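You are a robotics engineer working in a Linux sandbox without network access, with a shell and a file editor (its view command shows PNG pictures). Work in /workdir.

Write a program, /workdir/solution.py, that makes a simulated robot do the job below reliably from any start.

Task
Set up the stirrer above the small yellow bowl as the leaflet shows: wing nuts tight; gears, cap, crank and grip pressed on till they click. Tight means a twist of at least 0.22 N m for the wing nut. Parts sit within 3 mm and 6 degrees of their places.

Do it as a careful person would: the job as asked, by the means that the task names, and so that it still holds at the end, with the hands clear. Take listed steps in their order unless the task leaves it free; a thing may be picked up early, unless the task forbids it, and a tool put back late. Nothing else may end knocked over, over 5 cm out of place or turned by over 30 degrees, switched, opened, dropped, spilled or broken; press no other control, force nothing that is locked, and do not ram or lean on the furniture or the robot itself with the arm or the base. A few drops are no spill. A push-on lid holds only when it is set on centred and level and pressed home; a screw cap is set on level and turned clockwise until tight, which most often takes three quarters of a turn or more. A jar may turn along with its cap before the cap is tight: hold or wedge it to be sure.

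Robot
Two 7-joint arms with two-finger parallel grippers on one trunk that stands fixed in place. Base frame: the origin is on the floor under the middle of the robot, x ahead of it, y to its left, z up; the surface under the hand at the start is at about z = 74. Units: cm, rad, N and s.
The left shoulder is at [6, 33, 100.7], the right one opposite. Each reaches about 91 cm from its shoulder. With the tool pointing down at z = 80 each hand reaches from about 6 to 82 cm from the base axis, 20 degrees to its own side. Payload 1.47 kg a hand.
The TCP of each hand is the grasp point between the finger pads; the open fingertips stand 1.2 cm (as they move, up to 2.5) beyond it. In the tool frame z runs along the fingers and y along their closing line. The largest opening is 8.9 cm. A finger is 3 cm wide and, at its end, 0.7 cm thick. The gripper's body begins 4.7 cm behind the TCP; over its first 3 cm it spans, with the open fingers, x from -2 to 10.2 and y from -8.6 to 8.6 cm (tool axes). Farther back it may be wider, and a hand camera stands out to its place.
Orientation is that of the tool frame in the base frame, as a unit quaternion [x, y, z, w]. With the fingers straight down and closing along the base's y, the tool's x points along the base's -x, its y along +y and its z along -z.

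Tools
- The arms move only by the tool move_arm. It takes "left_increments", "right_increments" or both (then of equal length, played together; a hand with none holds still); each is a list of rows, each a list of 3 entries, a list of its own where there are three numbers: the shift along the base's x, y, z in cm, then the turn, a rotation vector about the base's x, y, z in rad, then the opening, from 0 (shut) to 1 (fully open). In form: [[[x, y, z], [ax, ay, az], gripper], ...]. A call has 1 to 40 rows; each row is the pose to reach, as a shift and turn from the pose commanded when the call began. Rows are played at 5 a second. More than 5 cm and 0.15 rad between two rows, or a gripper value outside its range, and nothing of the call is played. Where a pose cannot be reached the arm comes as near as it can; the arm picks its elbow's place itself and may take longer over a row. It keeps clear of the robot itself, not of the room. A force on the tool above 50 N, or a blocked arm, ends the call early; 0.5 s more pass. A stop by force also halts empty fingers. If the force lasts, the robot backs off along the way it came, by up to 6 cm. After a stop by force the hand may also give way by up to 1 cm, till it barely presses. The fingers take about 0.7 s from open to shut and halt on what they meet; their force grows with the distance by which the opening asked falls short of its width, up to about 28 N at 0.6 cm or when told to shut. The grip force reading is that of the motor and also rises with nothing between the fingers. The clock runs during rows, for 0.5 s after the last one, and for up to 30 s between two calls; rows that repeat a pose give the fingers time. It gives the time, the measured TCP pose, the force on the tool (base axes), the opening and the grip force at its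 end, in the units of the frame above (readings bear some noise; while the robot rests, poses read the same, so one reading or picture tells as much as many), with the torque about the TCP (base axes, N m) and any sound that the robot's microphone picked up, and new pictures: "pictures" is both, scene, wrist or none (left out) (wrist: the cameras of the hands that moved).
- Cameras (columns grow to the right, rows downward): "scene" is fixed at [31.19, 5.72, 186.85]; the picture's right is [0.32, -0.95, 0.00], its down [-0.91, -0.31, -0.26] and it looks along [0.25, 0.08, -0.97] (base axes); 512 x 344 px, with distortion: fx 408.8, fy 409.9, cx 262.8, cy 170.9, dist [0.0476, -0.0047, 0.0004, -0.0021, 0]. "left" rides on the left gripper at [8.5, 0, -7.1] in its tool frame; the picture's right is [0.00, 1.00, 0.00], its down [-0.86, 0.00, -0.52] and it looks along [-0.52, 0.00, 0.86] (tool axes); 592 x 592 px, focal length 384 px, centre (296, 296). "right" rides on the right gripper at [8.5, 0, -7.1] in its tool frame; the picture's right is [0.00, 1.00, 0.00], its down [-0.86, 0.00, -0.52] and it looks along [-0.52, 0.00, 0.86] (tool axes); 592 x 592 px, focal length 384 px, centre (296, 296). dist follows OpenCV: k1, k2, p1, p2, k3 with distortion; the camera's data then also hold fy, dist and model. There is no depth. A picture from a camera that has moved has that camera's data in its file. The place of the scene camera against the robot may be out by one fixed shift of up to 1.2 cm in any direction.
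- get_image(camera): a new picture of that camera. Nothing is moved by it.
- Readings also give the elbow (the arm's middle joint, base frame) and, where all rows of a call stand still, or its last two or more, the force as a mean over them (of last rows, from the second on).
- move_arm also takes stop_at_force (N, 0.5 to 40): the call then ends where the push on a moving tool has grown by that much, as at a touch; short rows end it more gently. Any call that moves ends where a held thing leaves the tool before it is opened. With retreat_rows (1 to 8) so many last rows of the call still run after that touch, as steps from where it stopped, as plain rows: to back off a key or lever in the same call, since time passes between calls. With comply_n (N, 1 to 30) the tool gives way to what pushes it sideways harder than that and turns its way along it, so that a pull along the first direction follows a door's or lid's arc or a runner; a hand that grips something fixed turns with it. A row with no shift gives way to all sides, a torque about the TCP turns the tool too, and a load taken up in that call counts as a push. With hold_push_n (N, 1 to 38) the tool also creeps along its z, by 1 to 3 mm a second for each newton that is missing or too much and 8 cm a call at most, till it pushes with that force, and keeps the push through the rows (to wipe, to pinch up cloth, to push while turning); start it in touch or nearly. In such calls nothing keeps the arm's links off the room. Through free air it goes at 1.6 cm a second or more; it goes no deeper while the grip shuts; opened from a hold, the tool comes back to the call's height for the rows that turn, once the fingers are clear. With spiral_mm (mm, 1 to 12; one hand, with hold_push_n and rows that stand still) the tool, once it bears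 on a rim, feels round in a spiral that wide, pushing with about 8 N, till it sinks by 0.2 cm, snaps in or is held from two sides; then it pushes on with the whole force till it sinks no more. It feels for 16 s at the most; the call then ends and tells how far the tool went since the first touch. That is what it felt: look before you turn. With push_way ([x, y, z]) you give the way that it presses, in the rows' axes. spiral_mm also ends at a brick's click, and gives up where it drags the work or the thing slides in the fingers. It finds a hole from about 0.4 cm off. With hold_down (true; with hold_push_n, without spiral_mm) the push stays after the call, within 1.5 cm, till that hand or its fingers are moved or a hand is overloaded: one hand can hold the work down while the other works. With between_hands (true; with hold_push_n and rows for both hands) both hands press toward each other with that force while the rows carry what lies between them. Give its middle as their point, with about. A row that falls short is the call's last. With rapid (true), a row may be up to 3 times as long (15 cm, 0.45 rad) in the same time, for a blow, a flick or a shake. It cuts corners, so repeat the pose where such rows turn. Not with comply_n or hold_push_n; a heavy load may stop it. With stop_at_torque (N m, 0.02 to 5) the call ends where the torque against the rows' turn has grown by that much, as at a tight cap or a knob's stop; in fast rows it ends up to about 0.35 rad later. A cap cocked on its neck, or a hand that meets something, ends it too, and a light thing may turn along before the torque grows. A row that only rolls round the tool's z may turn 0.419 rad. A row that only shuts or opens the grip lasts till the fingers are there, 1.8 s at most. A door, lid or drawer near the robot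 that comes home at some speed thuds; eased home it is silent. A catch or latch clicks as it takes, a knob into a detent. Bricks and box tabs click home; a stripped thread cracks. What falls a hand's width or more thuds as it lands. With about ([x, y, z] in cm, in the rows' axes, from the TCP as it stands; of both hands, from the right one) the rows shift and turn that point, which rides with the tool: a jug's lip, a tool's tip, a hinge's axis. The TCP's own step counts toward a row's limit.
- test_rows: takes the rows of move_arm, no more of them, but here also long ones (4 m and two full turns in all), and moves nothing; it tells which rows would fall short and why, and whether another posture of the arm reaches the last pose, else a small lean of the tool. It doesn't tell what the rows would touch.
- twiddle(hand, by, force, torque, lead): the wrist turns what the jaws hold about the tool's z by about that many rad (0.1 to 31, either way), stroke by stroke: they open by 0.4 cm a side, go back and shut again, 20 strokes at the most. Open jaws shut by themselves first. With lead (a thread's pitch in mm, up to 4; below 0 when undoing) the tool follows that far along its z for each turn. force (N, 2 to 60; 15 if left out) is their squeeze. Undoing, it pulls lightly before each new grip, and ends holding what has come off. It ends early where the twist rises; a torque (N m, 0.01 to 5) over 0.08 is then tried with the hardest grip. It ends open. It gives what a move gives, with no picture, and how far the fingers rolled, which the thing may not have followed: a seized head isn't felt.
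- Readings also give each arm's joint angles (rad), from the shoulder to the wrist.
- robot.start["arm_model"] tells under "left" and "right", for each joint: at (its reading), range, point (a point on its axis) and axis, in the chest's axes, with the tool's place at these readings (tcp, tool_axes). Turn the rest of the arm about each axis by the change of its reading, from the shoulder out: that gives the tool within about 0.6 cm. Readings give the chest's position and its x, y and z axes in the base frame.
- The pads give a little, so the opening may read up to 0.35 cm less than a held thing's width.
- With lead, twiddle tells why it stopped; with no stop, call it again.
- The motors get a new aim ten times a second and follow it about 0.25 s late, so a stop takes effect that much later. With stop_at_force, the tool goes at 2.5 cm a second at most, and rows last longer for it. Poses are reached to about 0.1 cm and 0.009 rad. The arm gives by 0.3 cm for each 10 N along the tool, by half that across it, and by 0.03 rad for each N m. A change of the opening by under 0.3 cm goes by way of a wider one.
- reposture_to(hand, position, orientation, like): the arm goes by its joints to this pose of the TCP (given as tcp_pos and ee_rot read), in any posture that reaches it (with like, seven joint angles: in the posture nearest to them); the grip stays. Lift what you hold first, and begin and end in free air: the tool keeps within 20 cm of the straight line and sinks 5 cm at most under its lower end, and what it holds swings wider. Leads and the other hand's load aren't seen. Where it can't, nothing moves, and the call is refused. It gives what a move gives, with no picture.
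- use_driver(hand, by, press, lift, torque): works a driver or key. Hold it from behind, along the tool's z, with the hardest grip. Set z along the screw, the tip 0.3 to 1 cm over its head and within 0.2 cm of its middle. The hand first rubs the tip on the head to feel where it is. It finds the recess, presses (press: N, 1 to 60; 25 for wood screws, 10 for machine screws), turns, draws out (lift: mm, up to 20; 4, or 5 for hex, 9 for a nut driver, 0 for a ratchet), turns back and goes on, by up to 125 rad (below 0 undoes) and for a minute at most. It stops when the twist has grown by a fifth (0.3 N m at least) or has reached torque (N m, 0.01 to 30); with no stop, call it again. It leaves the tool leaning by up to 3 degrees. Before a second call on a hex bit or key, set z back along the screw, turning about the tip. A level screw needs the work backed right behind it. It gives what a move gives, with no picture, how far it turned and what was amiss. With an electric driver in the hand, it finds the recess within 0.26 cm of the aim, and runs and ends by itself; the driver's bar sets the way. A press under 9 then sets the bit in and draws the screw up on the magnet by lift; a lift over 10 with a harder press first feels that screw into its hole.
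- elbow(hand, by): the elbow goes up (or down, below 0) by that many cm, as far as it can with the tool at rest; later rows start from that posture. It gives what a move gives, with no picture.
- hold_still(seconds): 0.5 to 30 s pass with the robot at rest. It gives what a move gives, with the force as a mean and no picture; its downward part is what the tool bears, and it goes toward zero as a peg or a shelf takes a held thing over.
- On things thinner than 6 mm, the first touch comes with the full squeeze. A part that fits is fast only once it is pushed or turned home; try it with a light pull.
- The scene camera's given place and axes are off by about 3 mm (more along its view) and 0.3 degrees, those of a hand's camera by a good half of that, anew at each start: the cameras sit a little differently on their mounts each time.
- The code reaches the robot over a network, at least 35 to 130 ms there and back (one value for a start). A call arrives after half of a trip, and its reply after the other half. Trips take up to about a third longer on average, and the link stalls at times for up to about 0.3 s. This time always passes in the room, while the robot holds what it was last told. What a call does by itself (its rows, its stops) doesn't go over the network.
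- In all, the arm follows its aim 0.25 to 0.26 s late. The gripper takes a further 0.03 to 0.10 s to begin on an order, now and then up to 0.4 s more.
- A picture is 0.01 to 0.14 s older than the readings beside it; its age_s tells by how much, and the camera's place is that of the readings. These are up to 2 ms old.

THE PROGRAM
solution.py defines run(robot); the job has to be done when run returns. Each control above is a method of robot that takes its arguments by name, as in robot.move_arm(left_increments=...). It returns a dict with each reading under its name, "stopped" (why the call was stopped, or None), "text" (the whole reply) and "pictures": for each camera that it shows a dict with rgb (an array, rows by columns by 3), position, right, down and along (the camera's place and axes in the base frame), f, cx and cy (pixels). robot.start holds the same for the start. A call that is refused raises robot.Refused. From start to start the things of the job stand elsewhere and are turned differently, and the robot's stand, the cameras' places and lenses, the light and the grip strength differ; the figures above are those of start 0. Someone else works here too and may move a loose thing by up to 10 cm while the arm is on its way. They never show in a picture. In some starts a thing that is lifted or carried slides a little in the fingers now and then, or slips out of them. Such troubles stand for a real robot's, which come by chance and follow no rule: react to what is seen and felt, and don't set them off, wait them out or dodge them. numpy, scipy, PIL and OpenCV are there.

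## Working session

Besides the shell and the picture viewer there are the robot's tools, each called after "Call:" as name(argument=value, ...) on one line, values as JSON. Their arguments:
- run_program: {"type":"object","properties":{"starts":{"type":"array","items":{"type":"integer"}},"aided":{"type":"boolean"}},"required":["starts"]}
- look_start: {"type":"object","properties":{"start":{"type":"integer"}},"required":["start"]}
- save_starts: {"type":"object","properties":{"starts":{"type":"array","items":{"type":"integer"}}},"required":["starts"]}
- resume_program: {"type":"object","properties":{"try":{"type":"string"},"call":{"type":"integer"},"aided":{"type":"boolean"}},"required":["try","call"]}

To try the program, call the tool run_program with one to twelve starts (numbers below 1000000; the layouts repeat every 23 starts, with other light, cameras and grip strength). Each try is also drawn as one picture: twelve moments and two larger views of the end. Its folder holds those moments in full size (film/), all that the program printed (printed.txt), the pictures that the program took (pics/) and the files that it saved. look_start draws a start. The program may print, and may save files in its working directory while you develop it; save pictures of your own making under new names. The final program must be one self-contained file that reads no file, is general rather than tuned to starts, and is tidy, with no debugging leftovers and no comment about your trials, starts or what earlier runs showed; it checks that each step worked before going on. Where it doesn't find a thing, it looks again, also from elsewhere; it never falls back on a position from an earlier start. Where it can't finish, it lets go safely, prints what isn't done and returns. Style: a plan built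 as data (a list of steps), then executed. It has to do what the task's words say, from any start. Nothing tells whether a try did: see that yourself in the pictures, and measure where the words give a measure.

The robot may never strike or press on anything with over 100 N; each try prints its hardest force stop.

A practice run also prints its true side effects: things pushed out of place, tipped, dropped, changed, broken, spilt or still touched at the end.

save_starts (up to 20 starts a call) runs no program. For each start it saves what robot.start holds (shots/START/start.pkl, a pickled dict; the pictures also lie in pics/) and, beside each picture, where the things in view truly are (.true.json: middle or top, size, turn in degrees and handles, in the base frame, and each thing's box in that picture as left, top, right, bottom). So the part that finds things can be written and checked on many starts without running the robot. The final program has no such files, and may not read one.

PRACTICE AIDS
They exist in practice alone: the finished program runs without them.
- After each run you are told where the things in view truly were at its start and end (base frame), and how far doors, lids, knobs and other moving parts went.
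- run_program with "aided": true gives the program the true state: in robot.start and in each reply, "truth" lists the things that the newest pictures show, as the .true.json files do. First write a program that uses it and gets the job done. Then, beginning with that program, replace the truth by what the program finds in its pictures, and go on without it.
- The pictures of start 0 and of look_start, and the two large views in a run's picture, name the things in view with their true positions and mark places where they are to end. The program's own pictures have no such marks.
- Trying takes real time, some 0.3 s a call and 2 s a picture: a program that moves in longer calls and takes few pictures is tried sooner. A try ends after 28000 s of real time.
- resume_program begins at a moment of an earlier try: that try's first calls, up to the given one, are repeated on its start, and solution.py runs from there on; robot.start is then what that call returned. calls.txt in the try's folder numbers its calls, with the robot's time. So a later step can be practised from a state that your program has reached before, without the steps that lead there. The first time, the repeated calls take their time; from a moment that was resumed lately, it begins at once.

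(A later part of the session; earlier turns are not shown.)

```bash
cd /workdir; cat src/00_head.py src/10_geometry.py src/20_shapes.py
```

```text
"""Sets up the bowl stirrer as its leaflet shows."""

import functools
import itertools
import math
from dataclasses import dataclass, field

import cv2
import numpy as np
from scipy.spatial import ConvexHull, cKDTree
from scipy.spatial.transform import Rotation

# ---------------------------------------------------------------- geometry

X, Y, Z = np.eye(3)
TABLE = 74.0


def unit(vector):
    return np.asarray(vector, float) / np.linalg.norm(vector)


def frame(position=(0, 0, 0), rotation=np.eye(3)):
    pose = np.eye(4)
    pose[:3, :3], pose[:3, 3] = rotation, position
    return pose


def shift(x=0.0, y=0.0, z=0.0):
    return frame((x, y, z))


def turn(vector):
    return frame(rotation=Rotation.from_rotvec(vector).as_matrix())


def inverse(pose):
    return np.linalg.inv(pose)


def turned_about(axis, angle):
    """The move that turns things about a frame's z."""
    return axis @ turn(Z * angle) @ inverse(axis)


def apply(pose, points):
    return np.asarray(points) @ pose[:3, :3].T + pose[:3, 3]


def rotation_vector(pose):
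    return Rotation.from_matrix(pose[:3, :3]).as_rotvec()


def difference(new, old):
    """Shift and turn, in the base's axes, that lead from one pose to another."""
    return np.r_[new[:3, 3] - old[:3, 3], rotation_vector(new[:3, :3] @ old[:3, :3].T)]


def moved(pose, step):
    """The pose after a shift and a turn about its own origin, in the base's axes."""
    return frame(pose[:3, 3] + step[:3], turn(step[3:])[:3, :3] @ pose[:3, :3])


def alike(one, other, margin=1.5):
    """Whether two poses are within a margin in cm, with turns counted at 12 cm."""
    return np.linalg.norm(difference(one, other) * (1, 1, 1, 12, 12, 12)) < margin


def yaw_of(pose):
    return math.atan2(pose[1, 0], pose[0, 0])


def wrap(angle, period=2 * np.pi):
    return (angle + period / 2) % period - period / 2


def inset(points, borders):
    """How far each point lies within some straight borders, seen from above."""
    return -(np.asarray(points)[..., :2] @ borders[:, :2].T + borders[:, 2]).max(-1)


def circle(radius, z, x=0.0, y=0.0):
    angles = np.linspace(0, 2 * np.pi, 24 if radius < 2 else 60, endpoint=False)
    radius *= 1 + angles[1] ** 2 / 12
    return np.c_[x + radius * np.cos(angles), y + radius * np.sin(angles), np.full_like(angles, z)]


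def rounded(x0, x1, half, corner, z):
    """Outline of a rectangle with round corners."""
    angles = np.linspace(0, np.pi / 2, 4)
    centres = [(x1 - corner, half - corner), (x0 + corner, half - corner),
               (x0 + corner, corner - half), (x1 - corner, corner - half)]
    return np.array([(x + corner * np.cos(a + k * np.pi / 2), y + corner * np.sin(a + k * np.pi / 2), z)
                     for k, (x, y) in enumerate(centres) for a in angles])


def corners(xs, ys, zs):
    return np.array(list(itertools.product(xs, ys, zs)), float)


class Solid:
    """The convex hull of some points."""

    def __init__(self, *groups):
        points = np.vstack(groups)
        hull = ConvexHull(points)
        self.points = points[hull.vertices]
        self.faces = points[hull.simplices]
        self.planes = np.unique(hull.equations.round(5), axis=0)
        self.centre = (points.min(0) + points.max(0)) / 2
        self.radius = np.linalg.norm(points - self.centre, axis=1).max()

    def distance(self, points):
        return (points @ self.planes[:, :3].T + self.planes[:, 3]).max(-1)

    def hides(self, eye, points, margin):
        """Which of the points cannot be seen from the eye."""
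        rays = points - eye
        nearest = np.clip(rays @ (self.centre - eye) / (rays ** 2).sum(1), 0, 1)[:, None] * rays + eye
        hidden = np.linalg.norm(nearest - self.centre, axis=1) < self.radius + margin
        if hidden.any():
            outside = self.planes[:, :3] @ eye + self.planes[:, 3] - margin
            rate = rays[hidden] @ self.planes[:, :3].T + 1e-9
            when = -outside / rate
            enter = np.where(rate < 0, when, 0).max(1)
            hidden[hidden] = enter < np.minimum(np.where(rate > 0, when, 1).min(1), 1)
        return hidden

    def surface(self, spacing):
        """Points spread over the surface."""
        points = []
        for a, b, c in self.faces:
            n = int(max(np.linalg.norm([b - a, c - a, c - b], axis=1)) / spacing) + 1
            i, j = np.nonzero(np.add.outer(np.arange(n + 1), np.arange(n + 1)) <= n)
            points.append(a + np.outer(i / n, b - a) + np.outer(j / n, c - a))
        points = np.vstack(points)
        return points[np.unique((points / spacing).round(), axis=0, return_index=True)[1]]


def lathe(*profile, x=0.0):
    """A solid of revolution from pairs of radius and height."""
    return Solid(*[circle(radius, z, x) for radius, z in profile])


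def slab(x0, x1, half, corner, z0, z1):
    return Solid(rounded(x0, x1, half, corner, z0), rounded(x0, x1, half, corner, z1))


def box(xs, ys, zs):
    return Solid(corners(xs, ys, zs))


# ---------------------------------------------------------------- the things

MAKESHIFT, LAST_RESORT = 1.0, 2.5    # the costs of holds that serve only to lay a thing over, and of those it may swing in


@dataclass(eq=False)
class Hold:
    """A line on a thing along which the pads can close on it: z runs up the line and y across it."""

    pose: np.ndarray
    length: float
    width: float
    cost: float = 0.0


def holds(low, high, width, x=0.0, turns=(0,), cost=0.0):
    return [Hold(shift(x, 0, low) @ turn(Z * angle), high - low, width, cost) for angle in turns]


@dataclass(eq=False)
class Shape:
    """A kind of thing, in its own frame; z is up once it is in its place."""

    name: str
    solids: list                                # convex pieces; the first `painted` bear the colour
    rims: list = field(default_factory=list)    # edges in faces that look along z, or against it if at z = 0
    colour: str = ""
    painted: int = 9
    rests: tuple = ((0, 0),)                    # pitch and roll of the ways in which it may lie
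    period: float = 0.0                         # the least turn about z that shows; 0 if it is round
    count: int = 1
    wires: list = field(default_factory=list)   # pieces that take up room but are seen through
    holds: list = field(default_factory=list)
    mouth: np.ndarray = None                    # the opening through which its rims are seen, if it is hollow
    flip: np.ndarray = None                     # the move that turns it over, if it looks the same then
    tips: "Shape" = None                        # the ends of the pins on which it takes other parts
    floor: tuple = None                         # half length, half width and height of a face on which parts may lie

    def cloud(self):
        return np.vstack([solid.surface(0.5 if solid.radius < 6 else 0.9) for solid in self.solids + self.wires])

    def points(self):
        return np.vstack([solid.points for solid in self.solids + self.wires])

    def heart(self):
        """The middle of the coloured pieces."""
        points = np.vstack([solid.points for solid in self.solids[:self.painted]])
        return (points.min(0) + points.max(0)) / 2

    def radius(self):
        return np.linalg.norm(self.points - self.heart, axis=1).max()


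@dataclass(eq=False)
class Thing:
    shape: Shape
    pose: np.ndarray
    carrier: "Thing" = None                     # what it has been mounted on
    merit: float = 0.0                          # how well the pictures in which it was found showed it
    doubts: int = 0                             # how often it was found again where it had seemed not to be

    @property
    def heart(self):
        return apply(self.pose, self.shape.heart)

    @property
    def cloud(self):
        return apply(self.pose, self.shape.cloud)


def joined(things):
    """Some things as one, in the frame of the first."""
    shape = Shape("whole", [], period=2 * np.pi)
    for thing in things:
        pose = inverse(things[0].pose) @ thing.pose
        shape.solids += [Solid(apply(pose, solid.points)) for solid in thing.shape.solids]
        shape.wires += [Solid(apply(pose, solid.points)) for solid in thing.shape.wires]
        shape.rims += [apply(pose, rim) for rim in thing.shape.rims if thing.shape.mouth is None]
    return Thing(shape, things[0].pose)


QUARTER = np.pi / 2
PLATE_TOP, ROD_TOP, ROD_SPREAD, BEATER_SPREAD, CRANK_THROW = 1.4, 15.4, 12.8, 2.8, 5.0


def pin(low, top, x=0.0):
    return lathe((0.39, low), (0.39, top - 0.1), (0.29, top), x=x)


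def tips(top, *xs):
    return Shape("tips", [pin(top - 1.45, top, x) for x in xs], [circle(0.29, top, x) for x in xs])


def turned_over(height):
    return shift(z=height) @ turn(X * np.pi)


def tube(name, length, grips):
    return Shape(name, [lathe((1.08, 0), (1.08, length))], [circle(0.46, length)], "black",
                 rests=((0, 0), (QUARTER, 0)), count=2, holds=grips, flip=turned_over(length))


def beater(colour, top):
    solids = [lathe((1.96, 0), (1.96, 1.4)), lathe((1.35, -1.4), (1.59, -1.15), (1.59, 0)),
              pin(1.4, top), lathe((0.23, -5.6), (0.23, -1.4))]
    cage = lathe((0.3, -11.1), (1.1, -10.1), (1.3, -7), (0.25, -5.6))
    grips = (holds(1.65, top, 0.78) + holds(0.25, 1.4, 3.96, cost=0.3) + holds(-0.8, 1.4, 3.96, cost=0.2)
             + holds(-5.2, -1.6, 0.55, cost=MAKESHIFT) + holds(-10, -7, 2.3, cost=LAST_RESORT))
    return Shape(colour + " beater", solids, [], colour, 2, ((1.485, 0), (0, 0)), wires=[cage], holds=grips,
                 tips=tips(top, 0))


def wing(side):
    points = [(0.7, 0.25), (1.5, 0.3), (2.1, 1.35), (2.05, 2.15), (1.35, 2.2), (0.7, 1.25)]
    return Solid([(side * x, y, z) for x, z in points for y in (-0.16, 0.16)])


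BASE = Shape("base", [slab(-14.92, 14.92, 7.43, 0.75, 0, PLATE_TOP)]
             + [pin(PLATE_TOP, ROD_TOP, x) for x in (-ROD_SPREAD, ROD_SPREAD)],
             [circle(6.85, 1.8), circle(5.98, 1.8)], period=np.pi, tips=tips(ROD_TOP, -ROD_SPREAD, ROD_SPREAD),
             floor=(14.9, 7.4, PLATE_TOP))
RACK = Shape("rack", [box((-8.2, 8.2), (-2.8, 2.8), zs) for zs in ((11.3, 12.5), (0, 0.5))]
             + [box(xs, (-2.8, 2.8), (0.5, 11.3)) for xs in ((-8.2, -7.2), (7.2, 8.2))],
             [circle(1.73, 12.5, x) for x in (-3.7, 3.7)], period=np.pi)
STRIP = Shape("peg strip", [box((-11, 11), (-2.4, 2.4), (0, 0.8))], period=np.pi,
              wires=[lathe((0.33, 0.8), (0.33, 2.2), x=x) for x in (8, 2.04, -3.48)] + [lathe((0.46, 0.8), (0.46, 2.55), x=-8.28)],
              floor=(11, 2.4, 0.8))
LEAFLET = Shape("leaflet", [box((0, 19), (-21, 21), (0, 0.4)),
                            Solid(corners((0, 0.5), (-21, 21), (0.5,)), corners((15, 15.5), (-21, 21), (26.6,)))],
                period=2 * np.pi)
BOWL = Shape("bowl", [lathe((9.98, 7.5), (9.98, 8.2))], [circle(8.81, 6.95), circle(6.03, 1.83)],
             wires=[lathe((5.6, 0), (6.2, 1.8), (9.1, 7), (9.1, 7.5))], mouth=circle(8.7, 8.2), floor=(5, 5, 0.3),
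             holds=[Hold(shift(0, 9.41, 7.77) @ turn(-X * 0.625) @ shift(z=-3.1) @ turn(Z * angle), 3.4, 1.25)
                    for angle in (0, np.pi)])
BOWL.cloud = np.vstack([circle(radius, z) for radius, z in (
    (2, 0.3), (4, 0.3), (5.6, 0), (6.1, 1.8), (6.8, 3.1), (7.5, 4.4), (8.2, 5.7), (8.9, 7), (8.9, 8.2), (10, 7.5), (10, 8.2))])
BRIDGE = Shape("bridge", [slab(-14.47, 14.47, 2.58, 0.57, 0, 1.2)],
               [circle(radius, 1.2, side * x) for radius, x in ((1.67, BEATER_SPREAD), (0.48, ROD_SPREAD))
                for side in (1, -1)], period=np.pi, floor=(14.4, 2.5, 1.2),
               holds=[holds(0.2, 1.2, 5.16, x, cost=0.1 * abs(x) + LAST_RESORT * (abs(x) > 3))[0]
                      for x in (0, 2.8, -2.8, 5.5, -5.5, 8.5, -8.5)])
PILLAR = tube("pillar", 8.15, holds(6.5, 8.15, 2.16) + holds(3.5, 8.15, 2.16, cost=0.1))
SPACER = tube("spacer", 2.2, holds(0.35, 2.2, 2.16))
CLAMP = Shape("rim clamp", [slab(-1.35, 4.01, 1.29, 0.47, 0, 1)], [circle(0.47, 1)], "blue",
              rests=((0, 0), (0, QUARTER)), period=2 * np.pi, count=2, flip=turned_over(1),
              holds=holds(0.22, 1, 2.58, 0.5) + holds(0.22, 1, 2.58, 0.5, (np.pi,), 0.1)
              + holds(0.22, 1, 5.36, 1.33, (QUARTER, -QUARTER), 0.3))
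NUT = Shape("wing nut", [lathe((0.89, 0), (0.89, 1.2)), wing(1), wing(-1)], [circle(0.42, 1.2), circle(0.42, 0)], "grey",
            rests=((0, 0), (0, QUARTER), (0.36, QUARTER), (-0.36, QUARTER), (0, 2.2)), period=np.pi, count=2,
            holds=holds(0.3, 1.2, 1.78) + holds(0.9, 2.2, 4.2, 0, (QUARTER,), MAKESHIFT)
            + holds(1.35, 2.2, 4.2, 0, (QUARTER,), MAKESHIFT + 0.5))
WHITE, RED = beater("white", 4.38), beater("red", 5.28)
GEAR = Shape("gear", [lathe((2.63, 0), (2.63, 0.82)), lathe((1.09, 0.82), (1.09, 2))],
             [circle(0.42, 2), circle(0.42, 0)], "orange", rests=((0, 0), (np.pi, 0), (2.5, 0), (QUARTER, 0)), count=2,
             holds=holds(1.0, 2, 2.18) + holds(-0.5, 0.82, 5.45, cost=MAKESHIFT))
CAP = Shape("cap", [lathe((0.78, 0), (0.78, 1.2), (0.58, 1.38))], [circle(0.42, 0)], "black",
            rests=((0, 0), (QUARTER, 0), (np.pi, 0)), holds=holds(0.25, 1.2, 1.56))
GRIP = Shape("grip", [lathe((1.08, 0), (1.08, 1.6)), lathe((1.08, 1.6), (1.23, 1.95), (1.23, 2.63), (0.98, 2.93))],
             [circle(0.42, 0)], "black", rests=((0, 0), (1.5, 0), (np.pi, 0)), holds=holds(0.9, 2.63, 2.46))
CRANK = Shape("crank", [lathe((1.09, 0), (1.09, 1.87)),
                        Solid(*[end for z in (1.87, 2.78) for end in (rounded(-1.08, 0.12, 1.05, 0.47, z),
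                                                                      circle(0.8, z, CRANK_THROW))]),
                        pin(2.78, 4.33, CRANK_THROW)], [circle(0.42, 0)], "red", 2,
              ((0.36, 0.15), (0.36, -0.15), (0.06, QUARTER), (0.06, -QUARTER), (-0.25, np.pi)), 2 * np.pi,
              holds=holds(0.3, 1.87, 2.18) + holds(0.3, 1.87, 2.18, 0, (np.pi,), 0.1)
              + holds(0.2, 2.8, 6.88, 2.36, (QUARTER, -QUARTER), 0.8)
              + holds(1.6, 2.8, 6.88, 2.36, (QUARTER, -QUARTER), MAKESHIFT + 0.3)
              + holds(3.0, 4.33, 0.78, CRANK_THROW, (0, np.pi), LAST_RESORT),
              tips=tips(4.33, CRANK_THROW))
POST = Shape("arm's foot", [lathe((7, 0), (7, 34))])
LOOSE = (GEAR, CLAMP, CRANK, RED, WHITE, PILLAR, GRIP, SPACER, CAP, NUT)

MOUNT = frame((8.5, 0, -7.12), np.array([[0, -0.856, -0.517], [1, 0, 0], [0, -0.517, 0.856]]))
FULL_WIDTH = 8.88
FINGER_EDGES = np.array([[(1.11, 4.45, 1.09), (-1.09, 4.45, 1.08)], [(-1.51, 4.45, 0.62), (-1.51, 4.45, -2.39)],
                         [(1.59, 5.12, 0.7), (1.59, 5.12, -0.56)], [(1.49, 4.75, 1.04), (1.49, 5.14, 1.04)],
                         [(1.18, 5.52, -0.62), (1.18, 5.53, -2.69)]])


def tip_reach(width):
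    """How far the fingertips stand beyond the TCP at an opening."""
    return float(np.interp(width, [0, 2.7, 4.0, 5.3, 7.1, 8.9], [2.48, 2.52, 2.42, 2.26, 1.88, 1.22]))


@functools.lru_cache(maxsize=None)
def finger_solids(width):
    tip, half = tip_reach(width), width / 2
    knuckle = corners((-1.3, 1.3), np.array([-2, 0]) + 5.75 + 0.33 * width, np.array([-1.3, 0.9]) + tip - 7.7)
    pivot = corners((-1.5, 1.5), (half + 0.3, half + 1.75), (tip - 4.9, tip - 3.5))
    parts = [corners((-1.5, 1.5), (half, half + 0.7), (tip - 1.4, tip)),
             corners((-1.5, 1.5), (half, half + 1.35), (tip - 4.2, tip - 1.3)),
             np.vstack([pivot, knuckle]),
             np.vstack([pivot, corners((-1.5, 1.5), (1.0, 2.6), (-6, -4.7))])]
    return [Solid(points * (1, side, 1)) for points in parts for side in (1, -1)]


HAND_BODY = [Solid(corners((-2.1, 2.1), (-4.6, 4.6), (-4.7,)), corners((-3.1, 3.1), (-5.4, 5.4), (-7,)),
                   corners((-4, 4), (-5.4, 5.4), (-16,))),
             box((-6, -3), (-1.8, 1.8), (-12.8, -8.4)),
             Solid(corners((7.3, 10.6), (-1.6, 1.6), (-9.6, -6.2)), corners((3,), (-1, 1), (-13.2, -11))),
             lathe((4.7, -15), (4.7, -31))]
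```

```bash
cd /workdir; cat src/70_work.py | sed -n 1,380p
```

```text
# ---------------------------------------------------------------- the work

@dataclass(eq=False)
class Step:
    """One part of the leaflet and its place on a part mounted before."""

    name: str
    shape: Shape
    carrier: str
    seat: np.ndarray        # its pose in the carrier's frame
    depth: float            # how far it slides down to get there
    finish: str = "set"     # "set", "screw" or "press"
    stop: float = 0.0       # how far above its seat the sliding ends
    enough: float = 0.0     # from how far above its seat it falls home by itself
    review: Shape = None    # the earlier parts that it may turn, and that are looked at again after it


LEVEL = np.array([1, 1, 0, 0, 0, 1])    # the parts of a move that leave a thing on its level
DOWNWARD = [0, 0, -1]
PECKS = np.array([(0, 0, 0)] + [(radius * math.cos(angle), radius * math.sin(angle), 0)
                                for radius, count in ((1, 6), (1.9, 11)) for angle in np.arange(count) * 10 * np.pi / count])
GIVE = 0.015            # cm for each N across the tool
RIM_SHIFT = 0.1         # how far a bowl that hangs by its rim moves away from the hand as it is set down
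ASKEW = 0.07            # the turn from which a part is mounted anew
THREAD_LENGTH, THREAD_START, THREAD_PITCH, NUT_TORQUE = 1.47, 0.75, 0.125, 0.33


def nearest_spin(pose, like):
    """A pose turned about its own z to be as like another as it can."""
    left = pose[:3, :3].T @ like[:3, :3]
    return pose @ turn(Z * math.atan2(left[1, 0] - left[0, 1], left[0, 0] + left[1, 1]))


def refit(thing, view, others, prior, reaches=(8, 6, 4, 3, 2, 2)):
    """The thing as a view shows it."""
    trial = Thing(thing.shape, thing.pose)
    fit([trial], [view], [other for other in others if other is not thing], reaches, [prior])
    if not thing.shape.period:
        trial.pose = nearest_spin(trial.pose, thing.pose)
    return trial


def in_hand_ways(tool):
    """Shifts along a tool's x and z, and turns about its x and y."""
    return np.kron(np.eye(2), tool[:3, :3].T)[[0, 2, 3, 4]]


def locate(thing, view, others, prior, moves):
    """Fits a thing from where it is thought to be and from the likeliest of some moves; returns its match and it."""
    others = [other for other in others if other is not thing]
    scores, pixels = edge_scores(thing, view, others, moves)
    starts = [thing.pose]
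    if pixels.shape[1] > 30:
        for _ in range(3):
            best = scores.argmax()
            starts.append(moves[best] @ thing.pose)
            scores[np.linalg.norm(pixels - pixels[best], axis=2).mean(1) < 5] = -np.inf
    fits = [refit(Thing(thing.shape, start), view, others, prior, (6, 4, 3, 2, 2)) for start in starts]
    merits = [edge_match([seen], [view], others) for seen in fits]
    best = int(np.argmax(np.add(merits, 0.06 * np.eye(len(fits))[0])))
    return merits[best], fits[best]


def apart(one, other, view):
    """How many pixels lie, on average, between two fits of a thing."""
    points = outline(other, view)[0]
    gaps = view.project(apply(one.pose @ inverse(other.pose), points)) - view.project(points)
    return np.linalg.norm(gaps, axis=1).sum() / max(len(points), 1)


def squared(part, hold, tool):
    """The pose of a part once the pads have centred its hold between them and turned it into their plane."""
    across, line = tool[:3, 1], part.pose @ hold.pose
    middle = apply(line, Z * hold.length / 2)
    spin = np.cross(across, line[:3, 2]) * (across @ line[:3, 2]) * (part.shape is not BOWL)
    return frame(middle - across * (across @ (middle - tool[:3, 3]))) @ turn(spin) @ frame(-middle) @ part.pose


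def tipped(shape):
    """Ways to let go of a thing from which it may fall into its first rest, the least tipped first."""
    pitch, roll = shape.rests[0]
    ways = ((1, 0), (-1, 0), (0, 1), (0, -1)) if shape.period else ((1, 0),)
    return [(pitch + angle * a, roll + angle * b) for angle in (0.5, 0.9, 1.2) for a, b in ways]


class Worker(Room):
    """Takes parts and mounts them."""

    def __init__(self, robot, plan):
        super().__init__(robot)
        self.plan, self.mounted, self.cleared = plan, {}, []

    def loose(self, shape=None):
        return [thing for thing in self.things if thing.shape.holds and not thing.carrier and shape in (None, thing.shape)]

    def place_for(self, step):
        period = 0.0 if step.finish == "screw" else step.shape.period
        tilt = {"set": 1.6, "press": 0.8, "screw": 0.0}[step.finish]
        drop = 0.0 if step.finish == "press" else step.stop
        return Place(self.planned(step.carrier).pose @ step.seat, period, step.depth, drop, tilt)

    def step_named(self, name):
        return next(step for step in self.plan if step.name == name)

    def planned(self, name):
        """A part as it is mounted, or as it will be."""
        if name in self.mounted:
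            return self.mounted[name]
        step = self.step_named(name)
        return Thing(step.shape, self.planned(step.carrier).pose @ step.seat)

    def next_step(self, shape=None):
        return next((step for step in self.plan if shape in (None, step.shape) and step.name not in self.mounted), None)

    def site(self, step):
        """What stays on the table, and the stirrer as it will stand before a step."""
        fixtures = [thing for thing in self.things if not thing.shape.holds] + self.feet
        return fixtures + [self.planned(earlier.name) for earlier in self.plan[:self.plan.index(step)]]

    def resting_places(self, thing, rest):
        """Free places on the table where a thing could be put down, the handiest first."""
        others = [other for other in self.things if other is not thing] + self.site(self.plan[-1])
        shape, tree = thing.shape, cKDTree(Obstacles(others).cloud[:, :2])
        spots = corners(np.arange(32, 72, 3), np.arange(-60, 76, 3), (TABLE,))
        reaches = np.array([np.linalg.norm((spots - arm.chain.points[0])[:, :2], axis=1) for arm in self.arms])
        clear = tree.query(spots[:, :2])[0]
        far = reaches.max(0) if self.nearest_arm(thing.heart) is self.right else np.abs(reaches[0] - 46) + 50
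        upright, tried = not shape.period and rest == (0, 0), []
        for k in np.argsort(np.maximum(far, 58) - 2 * np.minimum(clear, 10)):
            if clear[k] < 4 or any(np.linalg.norm(spots[k] - spot) < 7 for spot in tried):
                continue
            for yaw in [0] if upright else np.arange(0, shape.period or 2 * np.pi, np.pi / 4):
                pose = resting(shape, rest, yaw, spots[k, :2])
                points = apply(pose, shape.cloud)
                if tree.query(points[:, :2])[0].min() > 2.5 and inset(points, self.borders).min() > 6:
                    tried.append(spots[k])
                    yield Place(pose, shape.period)

    def route(self, part, step, around, ahead, good=0.0):
        """The cost and the Pick of the best way from where a part lies straight to its place."""
        place = self.place_for(step)
        return best_pick(picks(self.arms, part, around, place.tilt, MAKESHIFT), place, ahead, good)

    def plan_move(self, part):
        """A Pick and a resting place, if possible one from which the part can be mounted; or None."""
        around, step, shape = self.obstacles(part), self.next_step(part.shape), part.shape
        candidates = list(picks(self.arms, part, around)) or list(picks(self.arms, part, around, tilts=FINE_TILTS))
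        candidates.sort(key=lambda pick: pick.cost)
        ahead, fallback = Obstacles(self.site(step)), None
        present = min(shape.rests, key=lambda rest: np.linalg.norm((resting(shape, rest, 0) - levelled(part))[2, :3]))
        for rest in dict.fromkeys([shape.rests[0], present]) if candidates else ():
            for stop in itertools.islice(self.resting_places(part, rest), 24):
                pick = best_pick(candidates[:24], stop, around, 2.5)[1]
                if pick:
                    fallback = fallback or (pick, stop)
                    if self.route(Thing(shape, stop.pose), step, around, ahead, 3.0)[0] < 3.0:
                        return pick, stop
        if candidates and part.pose[2, 2] < 0.5 and not shape.wires:
            for rest, drop in itertools.product(tipped(shape), (0.0, 1.5, 3.0)):
                for stop in itertools.islice(self.resting_places(part, rest), 16):
                    stop.drop, stop.steady = drop, False
                    pick = best_pick(sorted(candidates, key=lambda pick: steepness(stop.pose @ pick.grasp))[:6], stop, around, 9)[1]
                    if pick:
                        return pick, stop
        return fallback

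    def lying_on(self, part):
        """The loose things that lie on a part."""
        tree = cKDTree(part.cloud)
        for other in self.loose():
            gaps, nearest = tree.query(other.cloud)
            rise = (other.cloud - part.cloud[nearest])[gaps < 0.7, 2]
            if other is not part and len(rise) and rise.mean() > 0.15:
                yield other

    def in_the_way(self, part):
        """A loose thing that keeps a part from being taken well, or None."""
        def is_free(*without):
            return any(picks(self.arms, part, self.obstacles(part, *without), most_cost=LAST_RESORT))

        tree = cKDTree(part.cloud)
        near = [] if is_free() else sorted(self.loose(), key=lambda other: tree.query(other.cloud)[0].min())[1:4]
        return next((other for other in near if other.shape is not BOWL and is_free(other)), None)

    def move_aside(self, part, patience=2):
        """Puts a part in a handier place, or first what keeps it from being taken; whether there is a way to."""
        if patience and any(self.move_aside(other, patience - 1) for other in self.lying_on(part)):
            return True
        move = self.plan_move(part)
        other = patience and (not move or move[0].hold.cost >= LAST_RESORT) and self.in_the_way(part)
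        if other and self.move_aside(other, patience - 1):
            return True
        if move:
            self.trace("route", part, pick=move[0], direct=False)
            self.take(move[0], part)
            self.put_down(move[0].arm, move[1])
        return bool(move)

    def others(self, thing):
        return [other for other in self.things if other is not thing]

    def forget(self, part):
        """Gives up what was known of a part, and looks for it round where it was."""
        self.things.remove(part)
        if part.doubts > 2 and part.merit < 0.55:
            self.phantoms.append(part.heart)
        found = self.search(part.shape, [part.heart])
        if found and np.linalg.norm(found.heart - part.heart) < 0.6:
            found.doubts = part.doubts + 1

    def take(self, pick, part):
        arm, hold, reach = pick.arm, pick.hold, pick.reach
        part.pose = levelled(part) @ reach.spin
        arm.shunned.append(reach.pose)
        self.travel(arm, reach.hover, reach.joints)
        if arm.width < 6:
            arm.set_width(FULL_WIDTH)
        view, others, span = arm.picture(), self.others(part), np.linspace(-1, 1, 13)
        moves = moves_about(part.heart, np.eye(6)[[0, 1, 5]], span, span,
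                            0.5 * span if part.shape is NUT else 0.2 * span[::3])
        seen = locate(part, view, others, FLAT, moves)[1]
        self.trace("hover", seen, view, part.pose)
        if match(seen, [view], others) < SURE - 0.1 * part.doubts:
            self.forget(part)
            raise Trouble(f"the {part.shape.name} is not where it was")
        part.pose = seen.pose
        goal = off_table(part.pose @ pick.grasp, hold.width)
        arm.aim(goal @ shift(z=-4), opening=reach.opening)
        arm.glide(goal, pace=0.5, stop_at_force=5)
        if not arm.stopped:
            arm.set_width(0)
        self.trace("closed", part)
        if arm.stopped or arm.width < 0.2 or abs(arm.width + 0.1 - hold.width) > 0.5 or not self.anchor(arm, part, hold):
            arm.set_width(reach.opening)
            arm.glide(reach.hover, pace=1.5)
            arm.set_width(FULL_WIDTH)
            self.forget(part)
            raise Trouble(f"the fingers missed the {part.shape.name}")
        if part.shape is NUT:
            self.unscrew(arm)
        self.lift(arm)
        arm.shunned.pop()

    def anchor(self, arm, part, hold):
        """Measures how the fingers have closed on a part that still lies; whether it is there."""
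        part.pose = squared(part, hold, arm.pose)
        view, others, span = arm.picture(), self.others(part), np.linspace(-1, 1, 11)
        pads, axes = apply(part.pose @ hold.pose, Z * hold.length / 2), part.pose[:3, :3]
        if part.shape is BOWL:
            shifts, turns = (0.15, 0.15, 0.1), (0.03, 0.03, 0.05)
            moves = moves_about(pads, in_hand_ways(arm.pose)[1:], 0.5 * span, 0.1 * span, 0.1 * span)
        else:
            shifts, turns = (0.1, 0.1, 0.01), (0.001, 0.001, 0.05)
            moves = moves_about(pads, [*np.eye(6)[:2], (0, 0, 0, *axes[:, 2])], 0.3 * span, 0.3 * span,
                                0.15 * span * bool(part.shape.period))
        lever = pads - part.pose[:3, 3]
        prior = stiffness((*shifts, 9, 9, 9), lever=lever) + stiffness((9, 9, 9, *turns), axes, lever)
        merit, seen = locate(part, view, others, prior, moves)
        self.trace("anchor", seen, view, part.pose)
        if merit > 0.3:
            part.pose = seen.pose
        if merit > 0.3 - 0.1 * part.doubts or part.shape.colour and colour_match(part, view) > 0.4:
            arm.held, arm.grasp = part, inverse(part.pose) @ arm.pose
        return arm.held is part

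    def lift(self, arm):
        """Draws the held part clear of what is round it: straight up, or else back along the fingers."""
        obstacles, ways = self.obstacles(), []
        for way in Z, unit(0.3 * Z - arm.pose[:3, 2]):
            gaps = [obstacles.gap(frame(way * length) @ arm.held.pose, arm.held.shape.solids + arm.held.shape.wires)
                    for length in range(20)]
            poses = [frame(way * length) @ arm.pose for length in range(20)]
            length = next((k for k in range(4, 20) if gaps[k] > 2.8), 7)
            tightest = min(obstacles.gap(pose, hand_solids(arm.width), 0.8) for pose in poses[2:length])
            ways.append((2 * min(min(gaps[1:length]) - gaps[0], 0) + tightest + 0.15 * (way is Z), poses[length]))
        arm.glide(max(ways, key=lambda way: way[0])[1], pace=1.5, rest=0)
        arm.check_way()

    def follow_slide(self, arm, view):
        """Takes account of how the held part has moved in the fingers; whether that is clear."""
        part, rim = arm.held, arm.held.shape is BOWL
        pads, span = apply(arm.pose, Z * (tip_reach(arm.width) - 1)), np.linspace(-1, 1, 9)
        ways, axes, lever = in_hand_ways(arm.pose), arm.pose[:3, :3], pads - part.pose[:3, 3]
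        prior = stiffness((0.3, 0.1, 0.3, 0.1, 0.1, 0.03) if rim else (0.1, 0.02, 0.3, 0.003, 0.1, 0.01), axes, lever)
        moves = moves_about(pads, [np.r_[-Z, 0, 0, 0], *ways[1:]], np.arange(-0.5, 0.9, 0.1),
                            (-0.3, 0, 0.3) if rim else (0,), 0.1 * span if rim else (0,), np.arange(-0.4, 0.41, 0.025))
        merit, seen = locate(part, view, (), prior, moves)
        steady = refit(part, view, (), stiffness((0.04, 0.02, 0.04, 0.001, 0.001, 0.003), axes, lever), (3, 2, 2))
        doubtful = merit < edge_match([steady], [view]) + 0.1 or apart(seen, steady, view) < 2
        if merit < 0.3 or doubtful and not rim:
            seen = steady
        clear = len(outline(seen, view)[0]) < 50 or edge_match([seen], [view]) > 0.22
        if not clear:
            moves = moves_about(pads, ways[[0, 1, 3]], np.arange(-1.2, 1.3, 0.15), np.arange(-0.6, 2, 0.15), 0.1 * span[::2])
            swings = np.arange(-1.4, 1.5, 0.2)
            fits = [locate(Thing(part.shape, swing @ part.pose), view, (), prior, moves)[1]
                    for swing in moves_about(pads, ways[3:], swings)]
            merits = [match(thing, [view]) for thing in fits] - 0.1 * np.abs(swings)
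            if merits.max() > SURE:
                seen, clear = fits[merits.argmax()], True
        self.trace("held", seen, view, part.pose)
        part.pose, arm.grasp = seen.pose, inverse(seen.pose) @ arm.pose
        return clear

    def follow_stirrer(self, view):
        """Takes account of how the stirrer has been shifted; whether the view leaves no doubt that it is there."""
        if "crank" in self.mounted:
            self.follow_turn(self.mounted["crank"], view)
        parts = list(self.mounted.values())
        whole, others = joined(parts), [thing for thing in self.things if thing not in parts]
        if len(outline(whole, view, others)[0]) < 120:
            return True
        span = np.linspace(-1, 1, 15)
        moves = moves_about(whole.pose[:3, 3], np.eye(6)[[0, 1, 5]], 1.4 * span, 1.4 * span, 0.1 * span)
        merit, seen = locate(whole, view, others, stiffness((0.15, 0.15, 0.002, 0.0002, 0.0002, 0.01)), moves)
        self.trace(f"stirrer {merit:.2f} {len(outline(whole, view, others)[0])} {difference(seen.pose, self.base.pose)[[0, 1, 2, 5]].round(2)}")
        if merit > 0.25:
            self.move_along(self.base, seen.pose)
        return merit > 0.2

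    def follow_turn(self, part, view):
        """Takes account of how far a mounted part has been turned on its pin."""
        turned = [Thing(part.shape, part.pose @ turn(Z * angle)) for angle in np.arange(0, 2 * np.pi, 0.05)]
        others, prior = self.others(part), stiffness((0.1, 0.1, 0.02, 0.005, 0.005, 0.2))
        starts = part, max(turned, key=lambda thing: colour_match(thing, view))
        seen = max((refit(start, view, others, prior) for start in starts), key=lambda seen: match(seen, [view], others))
        self.trace("turned", seen, view, part.pose)
        if match(seen, [view], others) > max(SURE - 0.1, match(part, [view], others)):
            self.move_along(part, moved(part.pose, difference(seen.pose, part.pose) * LEVEL))

    def refit_carrier(self, thing, view):
        """Fits a thing that takes other parts."""
        if thing.shape.tips:
            spreads = (0.07, 0.07, 0.002, 0.0002, 0.0002, 0.005) if thing is self.base else (
                0.1, 0.1, 0.005, 0.001, 0.001, 0.05)
            seen = refit(Thing(thing.shape.tips, thing.pose), view, self.others(thing), stiffness(spreads), (6, 4, 3, 2, 2))
        else:
            seen = refit(thing, view, self.things, stiffness((0.05, 0.05, 0.01, 0.001, 0.001, 0.004)), (4, 3, 2, 2))
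        self.trace("carrier", seen, view, thing.pose)
        self.move_along(thing, seen.pose)

    def move_along(self, thing, pose):
        """Gives a thing a new pose, and moves what it carries with it."""
        change = pose @ inverse(thing.pose)
        for other in self.things:
            carrier = other
            while carrier and carrier is not thing:
                carrier = carrier.carrier
            if carrier:
                other.pose = change @ other.pose

    def find_base_again(self):
        """Looks for the stirrer round where it stood."""
        before = self.base.pose
        views = self.two_looks(before[:3, 3])
        if not views or all(map(self.follow_stirrer, views)):
            return
        others = [thing for thing in self.things if thing not in self.mounted.values()]
        pose = find_large(BASE, views, before[:2, 3], (14, 14), others).pose
        self.move_along(self.base, pose @ turn(Z * np.pi * (pose[:3, 0] @ before[:3, 0] < 0)))
        if not all(map(self.follow_stirrer, views)):
            self.move_along(self.base, before)

    def bring(self, arm, place):
        """Carries what the hand holds to above a place, high enough to see past it if it can; returns the Reach."""
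        reach = reach_place(arm, place, arm.width, arm.grasp, self.obstacles())
        if not reach:
            raise Trouble("the place is out of reach")
        poses = [raised(reach.hover, height) for height in (0, 3, 8)]
        postures, within = arm.chain.solve(poses, near=reach.joints)
        target = apply(place.pose, circle(0.5, place.depth + arm.held.shape.points[:, 2].min()))
        for k, pose in enumerate(poses):
            back = arm.grasp @ inverse(pose)
            eye, points = apply(arm.grasp, MOUNT[:3, 3]), apply(back, target)
            within[k] &= not any(solid.hides(eye, points, 0.2).any() for solid in arm.held.shape.solids)
        arm.shunned.append(reach.pose)
        self.travel(arm, poses[within.argmax()], postures[within.argmax()])
        arm.shunned.pop()
        return reach
```

```bash
cd /workdir; cat src/70_work.py | sed -n 381,720p; cat src/80_plan.py
```

```text
    def let_go(self, arm, opening, height):
        arm.held = None
        arm.set_width(opening)
        back = arm.pose @ shift(z=-4.5)
        arm.glide(back, pace=1.2, rest=0)
        arm.glide(raised(back, height), opening=FULL_WIDTH)

    def put_down(self, arm, place):
        """Lowers the held part on a place till it bears; if it has moved much in the fingers, looks where it lies."""
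        part, grasp = arm.held, arm.grasp
        reach = self.bring(arm, place)
        known = self.follow_slide(arm, arm.picture()) and alike(arm.grasp, grasp)
        goal = raised(place.pose @ reach.spin @ (arm.grasp if known else grasp), place.drop)
        if known:
            arm.glide(raised(goal, 1.2))
            arm.check_way()
        arm.glide(raised(goal, -0.3), pace=0.2, stop_at_force=3)
        self.trace("down", part, None, place.pose @ reach.spin)
        known &= abs(arm.pose[2, 3] - goal[2, 3]) < 0.7 and not arm.slipped
        self.let_go(arm, reach.opening, 4)
        part.pose = place.pose @ reach.spin
        if not (known and place.steady):
            self.forget(part)

    def sink(self, arm, goal, free_torque=None):
        """Lowers the tool to a pose, unless the held part bears on something; whether it is there freely."""
        start = arm.pose[2, 3] - goal[2, 3]
        slow = np.linspace(min(start, 0.8), 0, 7)
        heights = [*np.linspace(start, slow[0], int(np.ceil((start - slow[0]) / 2)) + 1)[1:], *slow[1:]]
        arm.follow([raised(goal, height) for height in heights], stop_at_force=4)
        self.trace("sunk", arm.held, None, goal @ inverse(arm.grasp))
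        return arm.pose[2, 3] - goal[2, 3] < 0.2 and (
            free_torque is None or np.linalg.norm((arm.torque - free_torque)[:2]) < 0.15)

    def slide_on(self, arm, step, seat):
        """Lowers the held part over the edges on its way, pecking round where it catches; whether it gets there."""
        goal, torque, spacing = seat @ arm.grasp, arm.torque, 0.16
        edges = np.arange(step.depth - 0.3, 0, -0.3) if step.shape is BRIDGE else (
            step.depth - 0.4 - np.array((0, THREAD_LENGTH) if step.carrier == "base" else (0,)))
        for level in [*edges[edges > step.stop + 0.2], step.stop - 0.05]:
            for count, offset in enumerate(spacing * PECKS):
                trial = frame(offset) @ goal
                if count:
                    arm.follow([raised(arm.commanded, 0.15), raised(trial, (arm.pose - goal)[2, 3] + 0.15)])
                free = self.sink(arm, raised(trial, level), torque if level > 0 else None)
                if arm.slipped:
                    return False
                if arm.snapped or not free and (arm.pose - goal)[2, 3] < step.enough:
                    return True
                goal = frame((GIVE * arm.force + 0.7 * offset * free) * (1, 1, 0)) @ goal
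                if free:
                    break
            else:
                return False
            spacing = 0.08
        return True

    def press(self, arm, seat):
        """Pushes the held part down, harder and harder while it bears on its place; whether it snaps home."""
        if self.sink(arm, raised(arm.pose, seat[2, 3] - 0.6 - arm.held.pose[2, 3])):
            return arm.snapped
        for force in (10, 14, 20):
            if not arm.snapped and not arm.slipped and arm.held.pose[2, 3] > seat[2, 3] - 0.7:
                arm.play(STILL * 6, hold_push_n=force, push_way=DOWNWARD)
                self.trace(f"pressed {force}", arm.held, None, seat)
        return arm.snapped

    def strokes(self, arm, seat, height, sense, **options):
        """Turns the held nut down (sense 1) or up (-1) about the axis that the hand feels; yields after each half turn."""
        nut = arm.held
        axis = frame(np.r_[nut.pose[:2, 3], seat[2, 3]], seat[:3, :3])
        for _ in range(22):
            stroke = np.clip(2.0 - sense * arm.chain.roll_sense * arm.joints[6], 0.2, np.pi)
            poses = [turned_about(axis, -sense * angle) @ arm.pose for angle in np.linspace(0, stroke, 24)[1:]]
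            arm.follow(poses, hold_push_n=3, push_way=[0, 0, -sense], **options)
            self.trace("stroke", nut, None, axis)
            yield nut.pose[2, 3] - seat[2, 3]
            yielded = (arm.pose - poses[-1])[:3, 3] + GIVE * arm.force
            axis = frame(yielded * (0.4, 0.4, 0) * (stroke > 2)) @ axis
            height = np.clip(height - sense * THREAD_PITCH * stroke / (2 * np.pi), 0, THREAD_START)
            arm.held = None
            arm.set_width(5.6)
            nut.pose = nearest_spin(raised(axis, height), nut.pose)
            tool = nearest_spin(nut.pose @ grasp_on(NUT.holds[0], 0), arm.pose)
            arm.follow([tool @ turn(-Z * sense * angle) for angle in [*np.linspace(0, np.pi, 9), np.pi, np.pi]],
                       [5.6] * 10 + [0], rapid=True)
            arm.held, arm.grasp = nut, inverse(nut.pose) @ arm.pose

    def screw(self, arm, seat):
        """Screws the held nut down till the twist says that it is tight; whether it is."""
        return any(height < 0.25 and "torque" in (arm.stopped or "")
                   for height in self.strokes(arm, seat, THREAD_START, 1, stop_at_torque=NUT_TORQUE))

    def unscrew(self, arm):
        """Screws the held nut off, if it sits on a rod."""
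        for seat in [self.place_for(step).pose for step in self.plan if step.shape is NUT]:
            x, y, z = apply(inverse(seat), arm.held.pose[:3, 3])
            if math.hypot(x, y) < 0.4 and abs(z) < THREAD_LENGTH:
                if not any(height > THREAD_LENGTH for height in self.strokes(arm, seat, z, -1)):
                    arm.held = None
                    self.let_go(arm, 5.6, 4)
                    raise Trouble("the wing nut does not come off")

    def crank_back(self, arm):
        """Turns the crank by its grip to where the leaflet shows it."""
        crank, start = self.mounted["crank"], arm.pose
        angle = np.clip(difference(self.place_for(self.step_named("crank")).pose, crank.pose)[5], -0.8, 0.8)
        if abs(angle) > 0.03:
            arm.follow([turned_about(crank.pose, share * angle) @ start for share in np.r_[np.linspace(0.1, 1, 10), 1]],
                       stop_at_force=5)
            self.move_along(crank, turned_about(crank.pose, difference(arm.pose, start)[5]) @ crank.pose)

    def line_up(self, arm, step):
        """Carries the held part to above its place, till neither has moved on the way; returns the Reach."""
        for _ in range(4):
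            place, grasp = self.place_for(step), arm.grasp
            reach = self.bring(arm, place)
            view = arm.picture()
            if not self.follow_slide(arm, view):
                raise Trouble(f"the {step.name} has moved in the fingers")
            if not self.follow_stirrer(view):
                self.find_base_again()
            elif alike(self.place_for(step).pose, place.pose) and alike(inverse(arm.grasp), inverse(grasp), 2.5):
                self.refit_carrier(self.mounted[step.carrier], view)
                return reach
        raise Trouble(f"the place of the {step.name} is not clear")

    def set_on(self, arm, step):
        """Carries the held part to its place and slides it on; returns the Reach, the seat and whether it is on."""
        reach = self.line_up(arm, step)
        seat = self.mounted[step.carrier].pose @ step.seat @ reach.spin @ shift(y=RIM_SHIFT * (step.shape is BOWL))
        above = raised(seat @ arm.grasp, step.depth + 0.4)
        arm.glide(raised(above, 2), rest=0)
        arm.check_way()
        arm.aim(above, pace=0.5, stop_at_force=6)
        self.trace("above", arm.held, None, raised(seat, step.depth + 0.4))
        if arm.stopped and not arm.slipped and arm.pose[2, 3] > above[2, 3] + 0.7:
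            raise Trouble(f"something is in the way of the {step.name}")
        on = not arm.slipped and self.slide_on(arm, step, seat)
        return reach, seat, on and (step.finish != "press" or arm.snapped or self.press(arm, seat))

    def draw_off(self, arm, step, seat):
        """Lifts the held part off its place again; whether it comes."""
        arm.glide(raised(arm.pose, seat[2, 3] + step.depth + 1.5 - arm.held.pose[2, 3]), pace=0.5, stop_at_force=7)
        return not arm.stopped

    def mount(self, arm, step):
        part, arm.snapped = arm.held, False
        for _ in range(2):
            reach, seat, on = self.set_on(arm, step)
            if on or arm.slipped or not self.draw_off(arm, step, seat):
                break
            arm.shunned.append(reach.pose)
        else:
            raise Trouble(f"the {step.name} does not go on")
        fast = step.finish == "set" or on and (step.finish == "press" or self.screw(arm, seat))
        if fast and step.carrier == "crank":
            self.crank_back(arm)
        self.let_go(arm, reach.opening, max(step.depth - 2, 3))
        self.confirm(arm, step, part, fast)

    def glances(self, arm, spot):
        """Pictures of a spot: from where the hand is, if it points down, and then from two sides."""
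        if steepness(arm.pose) < 0.85:
            yield arm.picture()
        for more in 0, 1.6:
            view = self.look(arm, spot, 24, yaw_of(arm.pose @ DOWN) + more, -0.3)
            if view:
                yield view

    def seen_at(self, step, part, seat, views):
        """A part as some views show it at its seat, or caught on the way there."""
        others, play, fits = self.others(part), 0.3 if step.shape is BOWL else 0.1, []
        for height in 0, 1.2, max(step.depth - THREAD_LENGTH, 0.5), step.depth:
            seen = Thing(step.shape, raised(seat, height))
            fit([seen], views, others, (8, 6, 4, 3, 2, 2), [stiffness((play, play, 0.1, 0.02, 0.02, 0.2))])
            seen.pose = seen.pose if step.shape.period else nearest_spin(seen.pose, seat)
            seen.merit = match(seen, views, others) + 0.1 * (height == 0)
            fits.append(seen)
        return max(fits, key=lambda seen: seen.merit)

    def confirm(self, arm, step, part, fast):
        """Looks whether a part sits in its place, and notes it as mounted or as loose."""
        carrier, views, seen = self.mounted[step.carrier], [], None
        for view in self.glances(arm, part.heart):
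            views.append(view)
            self.follow_stirrer(view)
            seat = carrier.pose @ step.seat
            seat = nearest_spin(seat, part.pose) if step.finish == "screw" else seat
            seen = self.seen_at(step, part, seat, views)
            self.trace("mounted", seen, view, seat)
            error = difference(seen.pose, seat)
            seated = seen.merit > 0.45 and max(np.linalg.norm(error[:2]), abs(error[2]), 2.7 * np.linalg.norm(error[3:])) < 0.23
            if fast and (seated or step.finish != "set"):
                part.pose = moved(seat, error * LEVEL * seated)
                part.carrier, self.mounted[step.name] = carrier, part
                for thing in carrier, part:
                    if thing.shape.tips:
                        self.refit_carrier(thing, view)
                return
        if seen and seen.merit > 0.5:
            part.pose = seen.pose
        else:
            self.forget(part)
        raise Trouble(f"the {step.name} is not home")

    def free_hands(self):
        """Puts down whatever a hand still holds after a trouble, or looks for what it has lost."""
        arm = self.active
        part = arm.held
        if arm.slipped:
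            arm.held = None
            arm.glide(raised(arm.pose, 4), opening=FULL_WIDTH)
            self.forget(part)
        elif part:
            self.lift(arm)
            around = self.obstacles()
            for drop, rest in itertools.product((0, 0.6, 1.5), part.shape.rests):
                for stop in itertools.islice(self.resting_places(part, rest), 16):
                    stop.drop = drop
                    if reach_place(arm, stop, arm.width, arm.grasp, around):
                        return self.put_down(arm, stop)
            raise Trouble(f"there is no place for the {part.shape.name}")

    def advance(self, step):
        """Mounts a step's part, or does the next thing that is needed for that."""
        if not self.loose(step.shape):
            self.search_table(step.shape)
        place, parts = self.place_for(step), self.loose(step.shape)
        if not parts:
            self.phantoms.clear()
            raise Trouble(f"no {step.shape.name} is in sight")
        seat = cKDTree(apply(place.pose, step.shape.cloud))
        blockers = [other for other in self.loose() if other not in parts and seat.query(other.cloud)[0].min() < 0.7]
        free = [part for part in parts if not any(self.lying_on(part))]
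        if not blockers and free:
            routes = []
            for part in free:
                around = self.obstacles(part)
                routes.append((*self.route(part, step, around, around), part))
            cost, pick, part = min(routes, key=lambda route: route[0])
            if pick:
                self.trace(f"route {cost:.1f}", part, pick=pick, direct=True)
                self.take(pick, part)
                return self.mount(pick.arm, step)
        first = blockers or free or list(self.lying_on(parts[0]))
        if not any(map(self.move_aside, first)):
            self.forget(first[0])
            raise Trouble(f"there is no way to take the {first[0].shape.name}")

    def persist(self, name, action, tries):
        """Repeats an action, with free hands, till it tells that its work is done; whether it is."""
        for _ in range(tries):
            try:
                self.free_hands()
                if action():
                    return True
            except (Trouble, self.robot.Refused) as trouble:
                print(f"{name}: {trouble}")
                self.trace(f"!! {trouble}")
        return False

    def is_crowded(self, part):
        """Whether a part would be shut in by the stirrer, or could be taken only at the risk of disturbing it."""
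        step = self.next_step(part.shape)
        gap = cKDTree(Obstacles(self.planned(each.name) for each in self.plan).cloud).query(part.cloud)[0].min()
        limit = LAST_RESORT
        if step.carrier == "base" and gap < 14:
            ways = itertools.islice(picks(self.arms, part, Obstacles(self.site(self.plan[0]))), 8)
            limit = min([limit] + [pick.cost + 0.3 for pick in ways])
        return gap < 1.0 or not any(pick.cost < limit for pick in picks(self.arms, part, Obstacles(self.site(step))))

    def clear_site(self):
        """Moves one part that lies too near to where the stirrer goes; whether none is left."""
        for part in self.loose():
            if part.shape is not BOWL and self.cleared.count(part) < 2 and self.is_crowded(part):
                self.cleared.append(part)
                if self.move_aside(part):
                    return False
        return True

    def is_askew(self, step):
        """Whether a mounted part, looked at from both sides, has been turned out of its place."""
        part = self.mounted[step.name]
        for side in 1, -1:
            view = self.look(self.active, part.heart, 22, yaw_of(self.base.pose) + side * QUARTER, 0.1)
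            if view:
                self.follow_stirrer(view)
                self.follow_turn(part, view)
            self.trace(f"askew {np.degrees(difference(part.pose, self.place_for(step).pose)[5]):.1f}")
            if abs(difference(part.pose, self.place_for(step).pose)[5]) < ASKEW:
                return False
        return True

    def review(self, step):
        """Looks at the parts that a step may have turned; from the first that is askew on, all counts as not done."""
        for k, earlier in enumerate(self.plan):
            if earlier.shape is step.review and earlier.name in self.mounted and self.is_askew(earlier):
                print(f"{earlier.name}: it is askew and has to be mounted anew")
                for name in self.mounted.keys() & {later.name for later in self.plan[k:]}:
                    self.mounted.pop(name).carrier = None
        return True

    def prepare(self):
        """Finds the things and clears the stirrer's site; whether the work can begin."""
        if self.persist("survey", self.survey, 3):
            self.mounted["base"] = self.base
            self.persist("clearing", self.clear_site, 12)
        return bool(self.mounted)

    def perform(self, step):
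        """Works at a step till it is done, and reviews what it may have disturbed; whether the work can go on."""
        if not self.persist(step.name, lambda: self.advance(step) or step.name in self.mounted, 16):
            return False
        self.persist(step.name, lambda: self.review(step), 2)
        return True

    def withdraw(self):
        """Puts down what is still held, and takes the working hand clear."""
        arm = self.active
        if not self.persist("withdrawing", lambda: self.park(arm) or True, 3) and arm.held:
            arm.glide(raised(arm.pose, TABLE + 3 - arm.pose[2, 3]), pace=0.5, stop_at_force=3)
            self.let_go(arm, FULL_WIDTH, 10)


def make_plan():
    """The leaflet's steps in their order; x runs along the base toward the robot's left."""
    sides = (("left", ROD_SPREAD), ("right", -ROD_SPREAD))
    plan, level = [Step("bowl", BOWL, "base", shift(z=PLATE_TOP), 1.5)], PLATE_TOP
    for shape, height in ((PILLAR, 8.15), (CLAMP, 1.0), (SPACER, 2.2)):
        plan += [Step(f"{side} {shape.name}", shape, "base", shift(x, 0, level) @ turn(Z * np.pi * (x > 0)),
                      ROD_TOP - level, stop=1.0 if shape is PILLAR else 0.0, enough=1.6) for side, x in sides]
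        level += height
    plan.append(Step("bridge", BRIDGE, "base", shift(z=level), ROD_TOP - level, enough=0.9, review=CLAMP))
    level += 1.2
    plan += [Step(f"{side} wing nut", NUT, "base", shift(x, 0, level), ROD_TOP - level, "screw", 0.9,
                  review=CLAMP if side == "right" else None) for side, x in sides]
    return plan + [
        Step("white beater", WHITE, "bridge", shift(BEATER_SPREAD, 0, 1.2), 11.1, stop=0.2, enough=1.65),
        Step("red beater", RED, "bridge", shift(-BEATER_SPREAD, 0, 1.2), 11.1, stop=0.2, enough=1.65),
        Step("left gear", GEAR, "white beater", shift(z=1.4), 2.98, "press", 0.5),
        Step("right gear", GEAR, "red beater", shift(z=1.4), 3.88, "press", 0.5),
        Step("cap", CAP, "white beater", shift(z=3.4), 0.98, "press", 0.5),
        Step("crank", CRANK, "red beater", shift(z=3.4) @ turn(Z * np.pi), 1.88, "press", 0.5),
        Step("grip", GRIP, "crank", shift(CRANK_THROW, 0, 2.8), 1.53, "press", 0.5)]


def run(robot):
    plan = make_plan()
    worker = Worker(robot, plan)
    if worker.prepare():
        for _ in range(2 * len(plan)):
            step = worker.next_step()
            if not step or not worker.perform(step):
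                break
    worker.withdraw()
    left = [step.name for step in plan if step.name not in worker.mounted]
    print("not done: " + ", ".join(left) if left else "the stirrer is set up")
```

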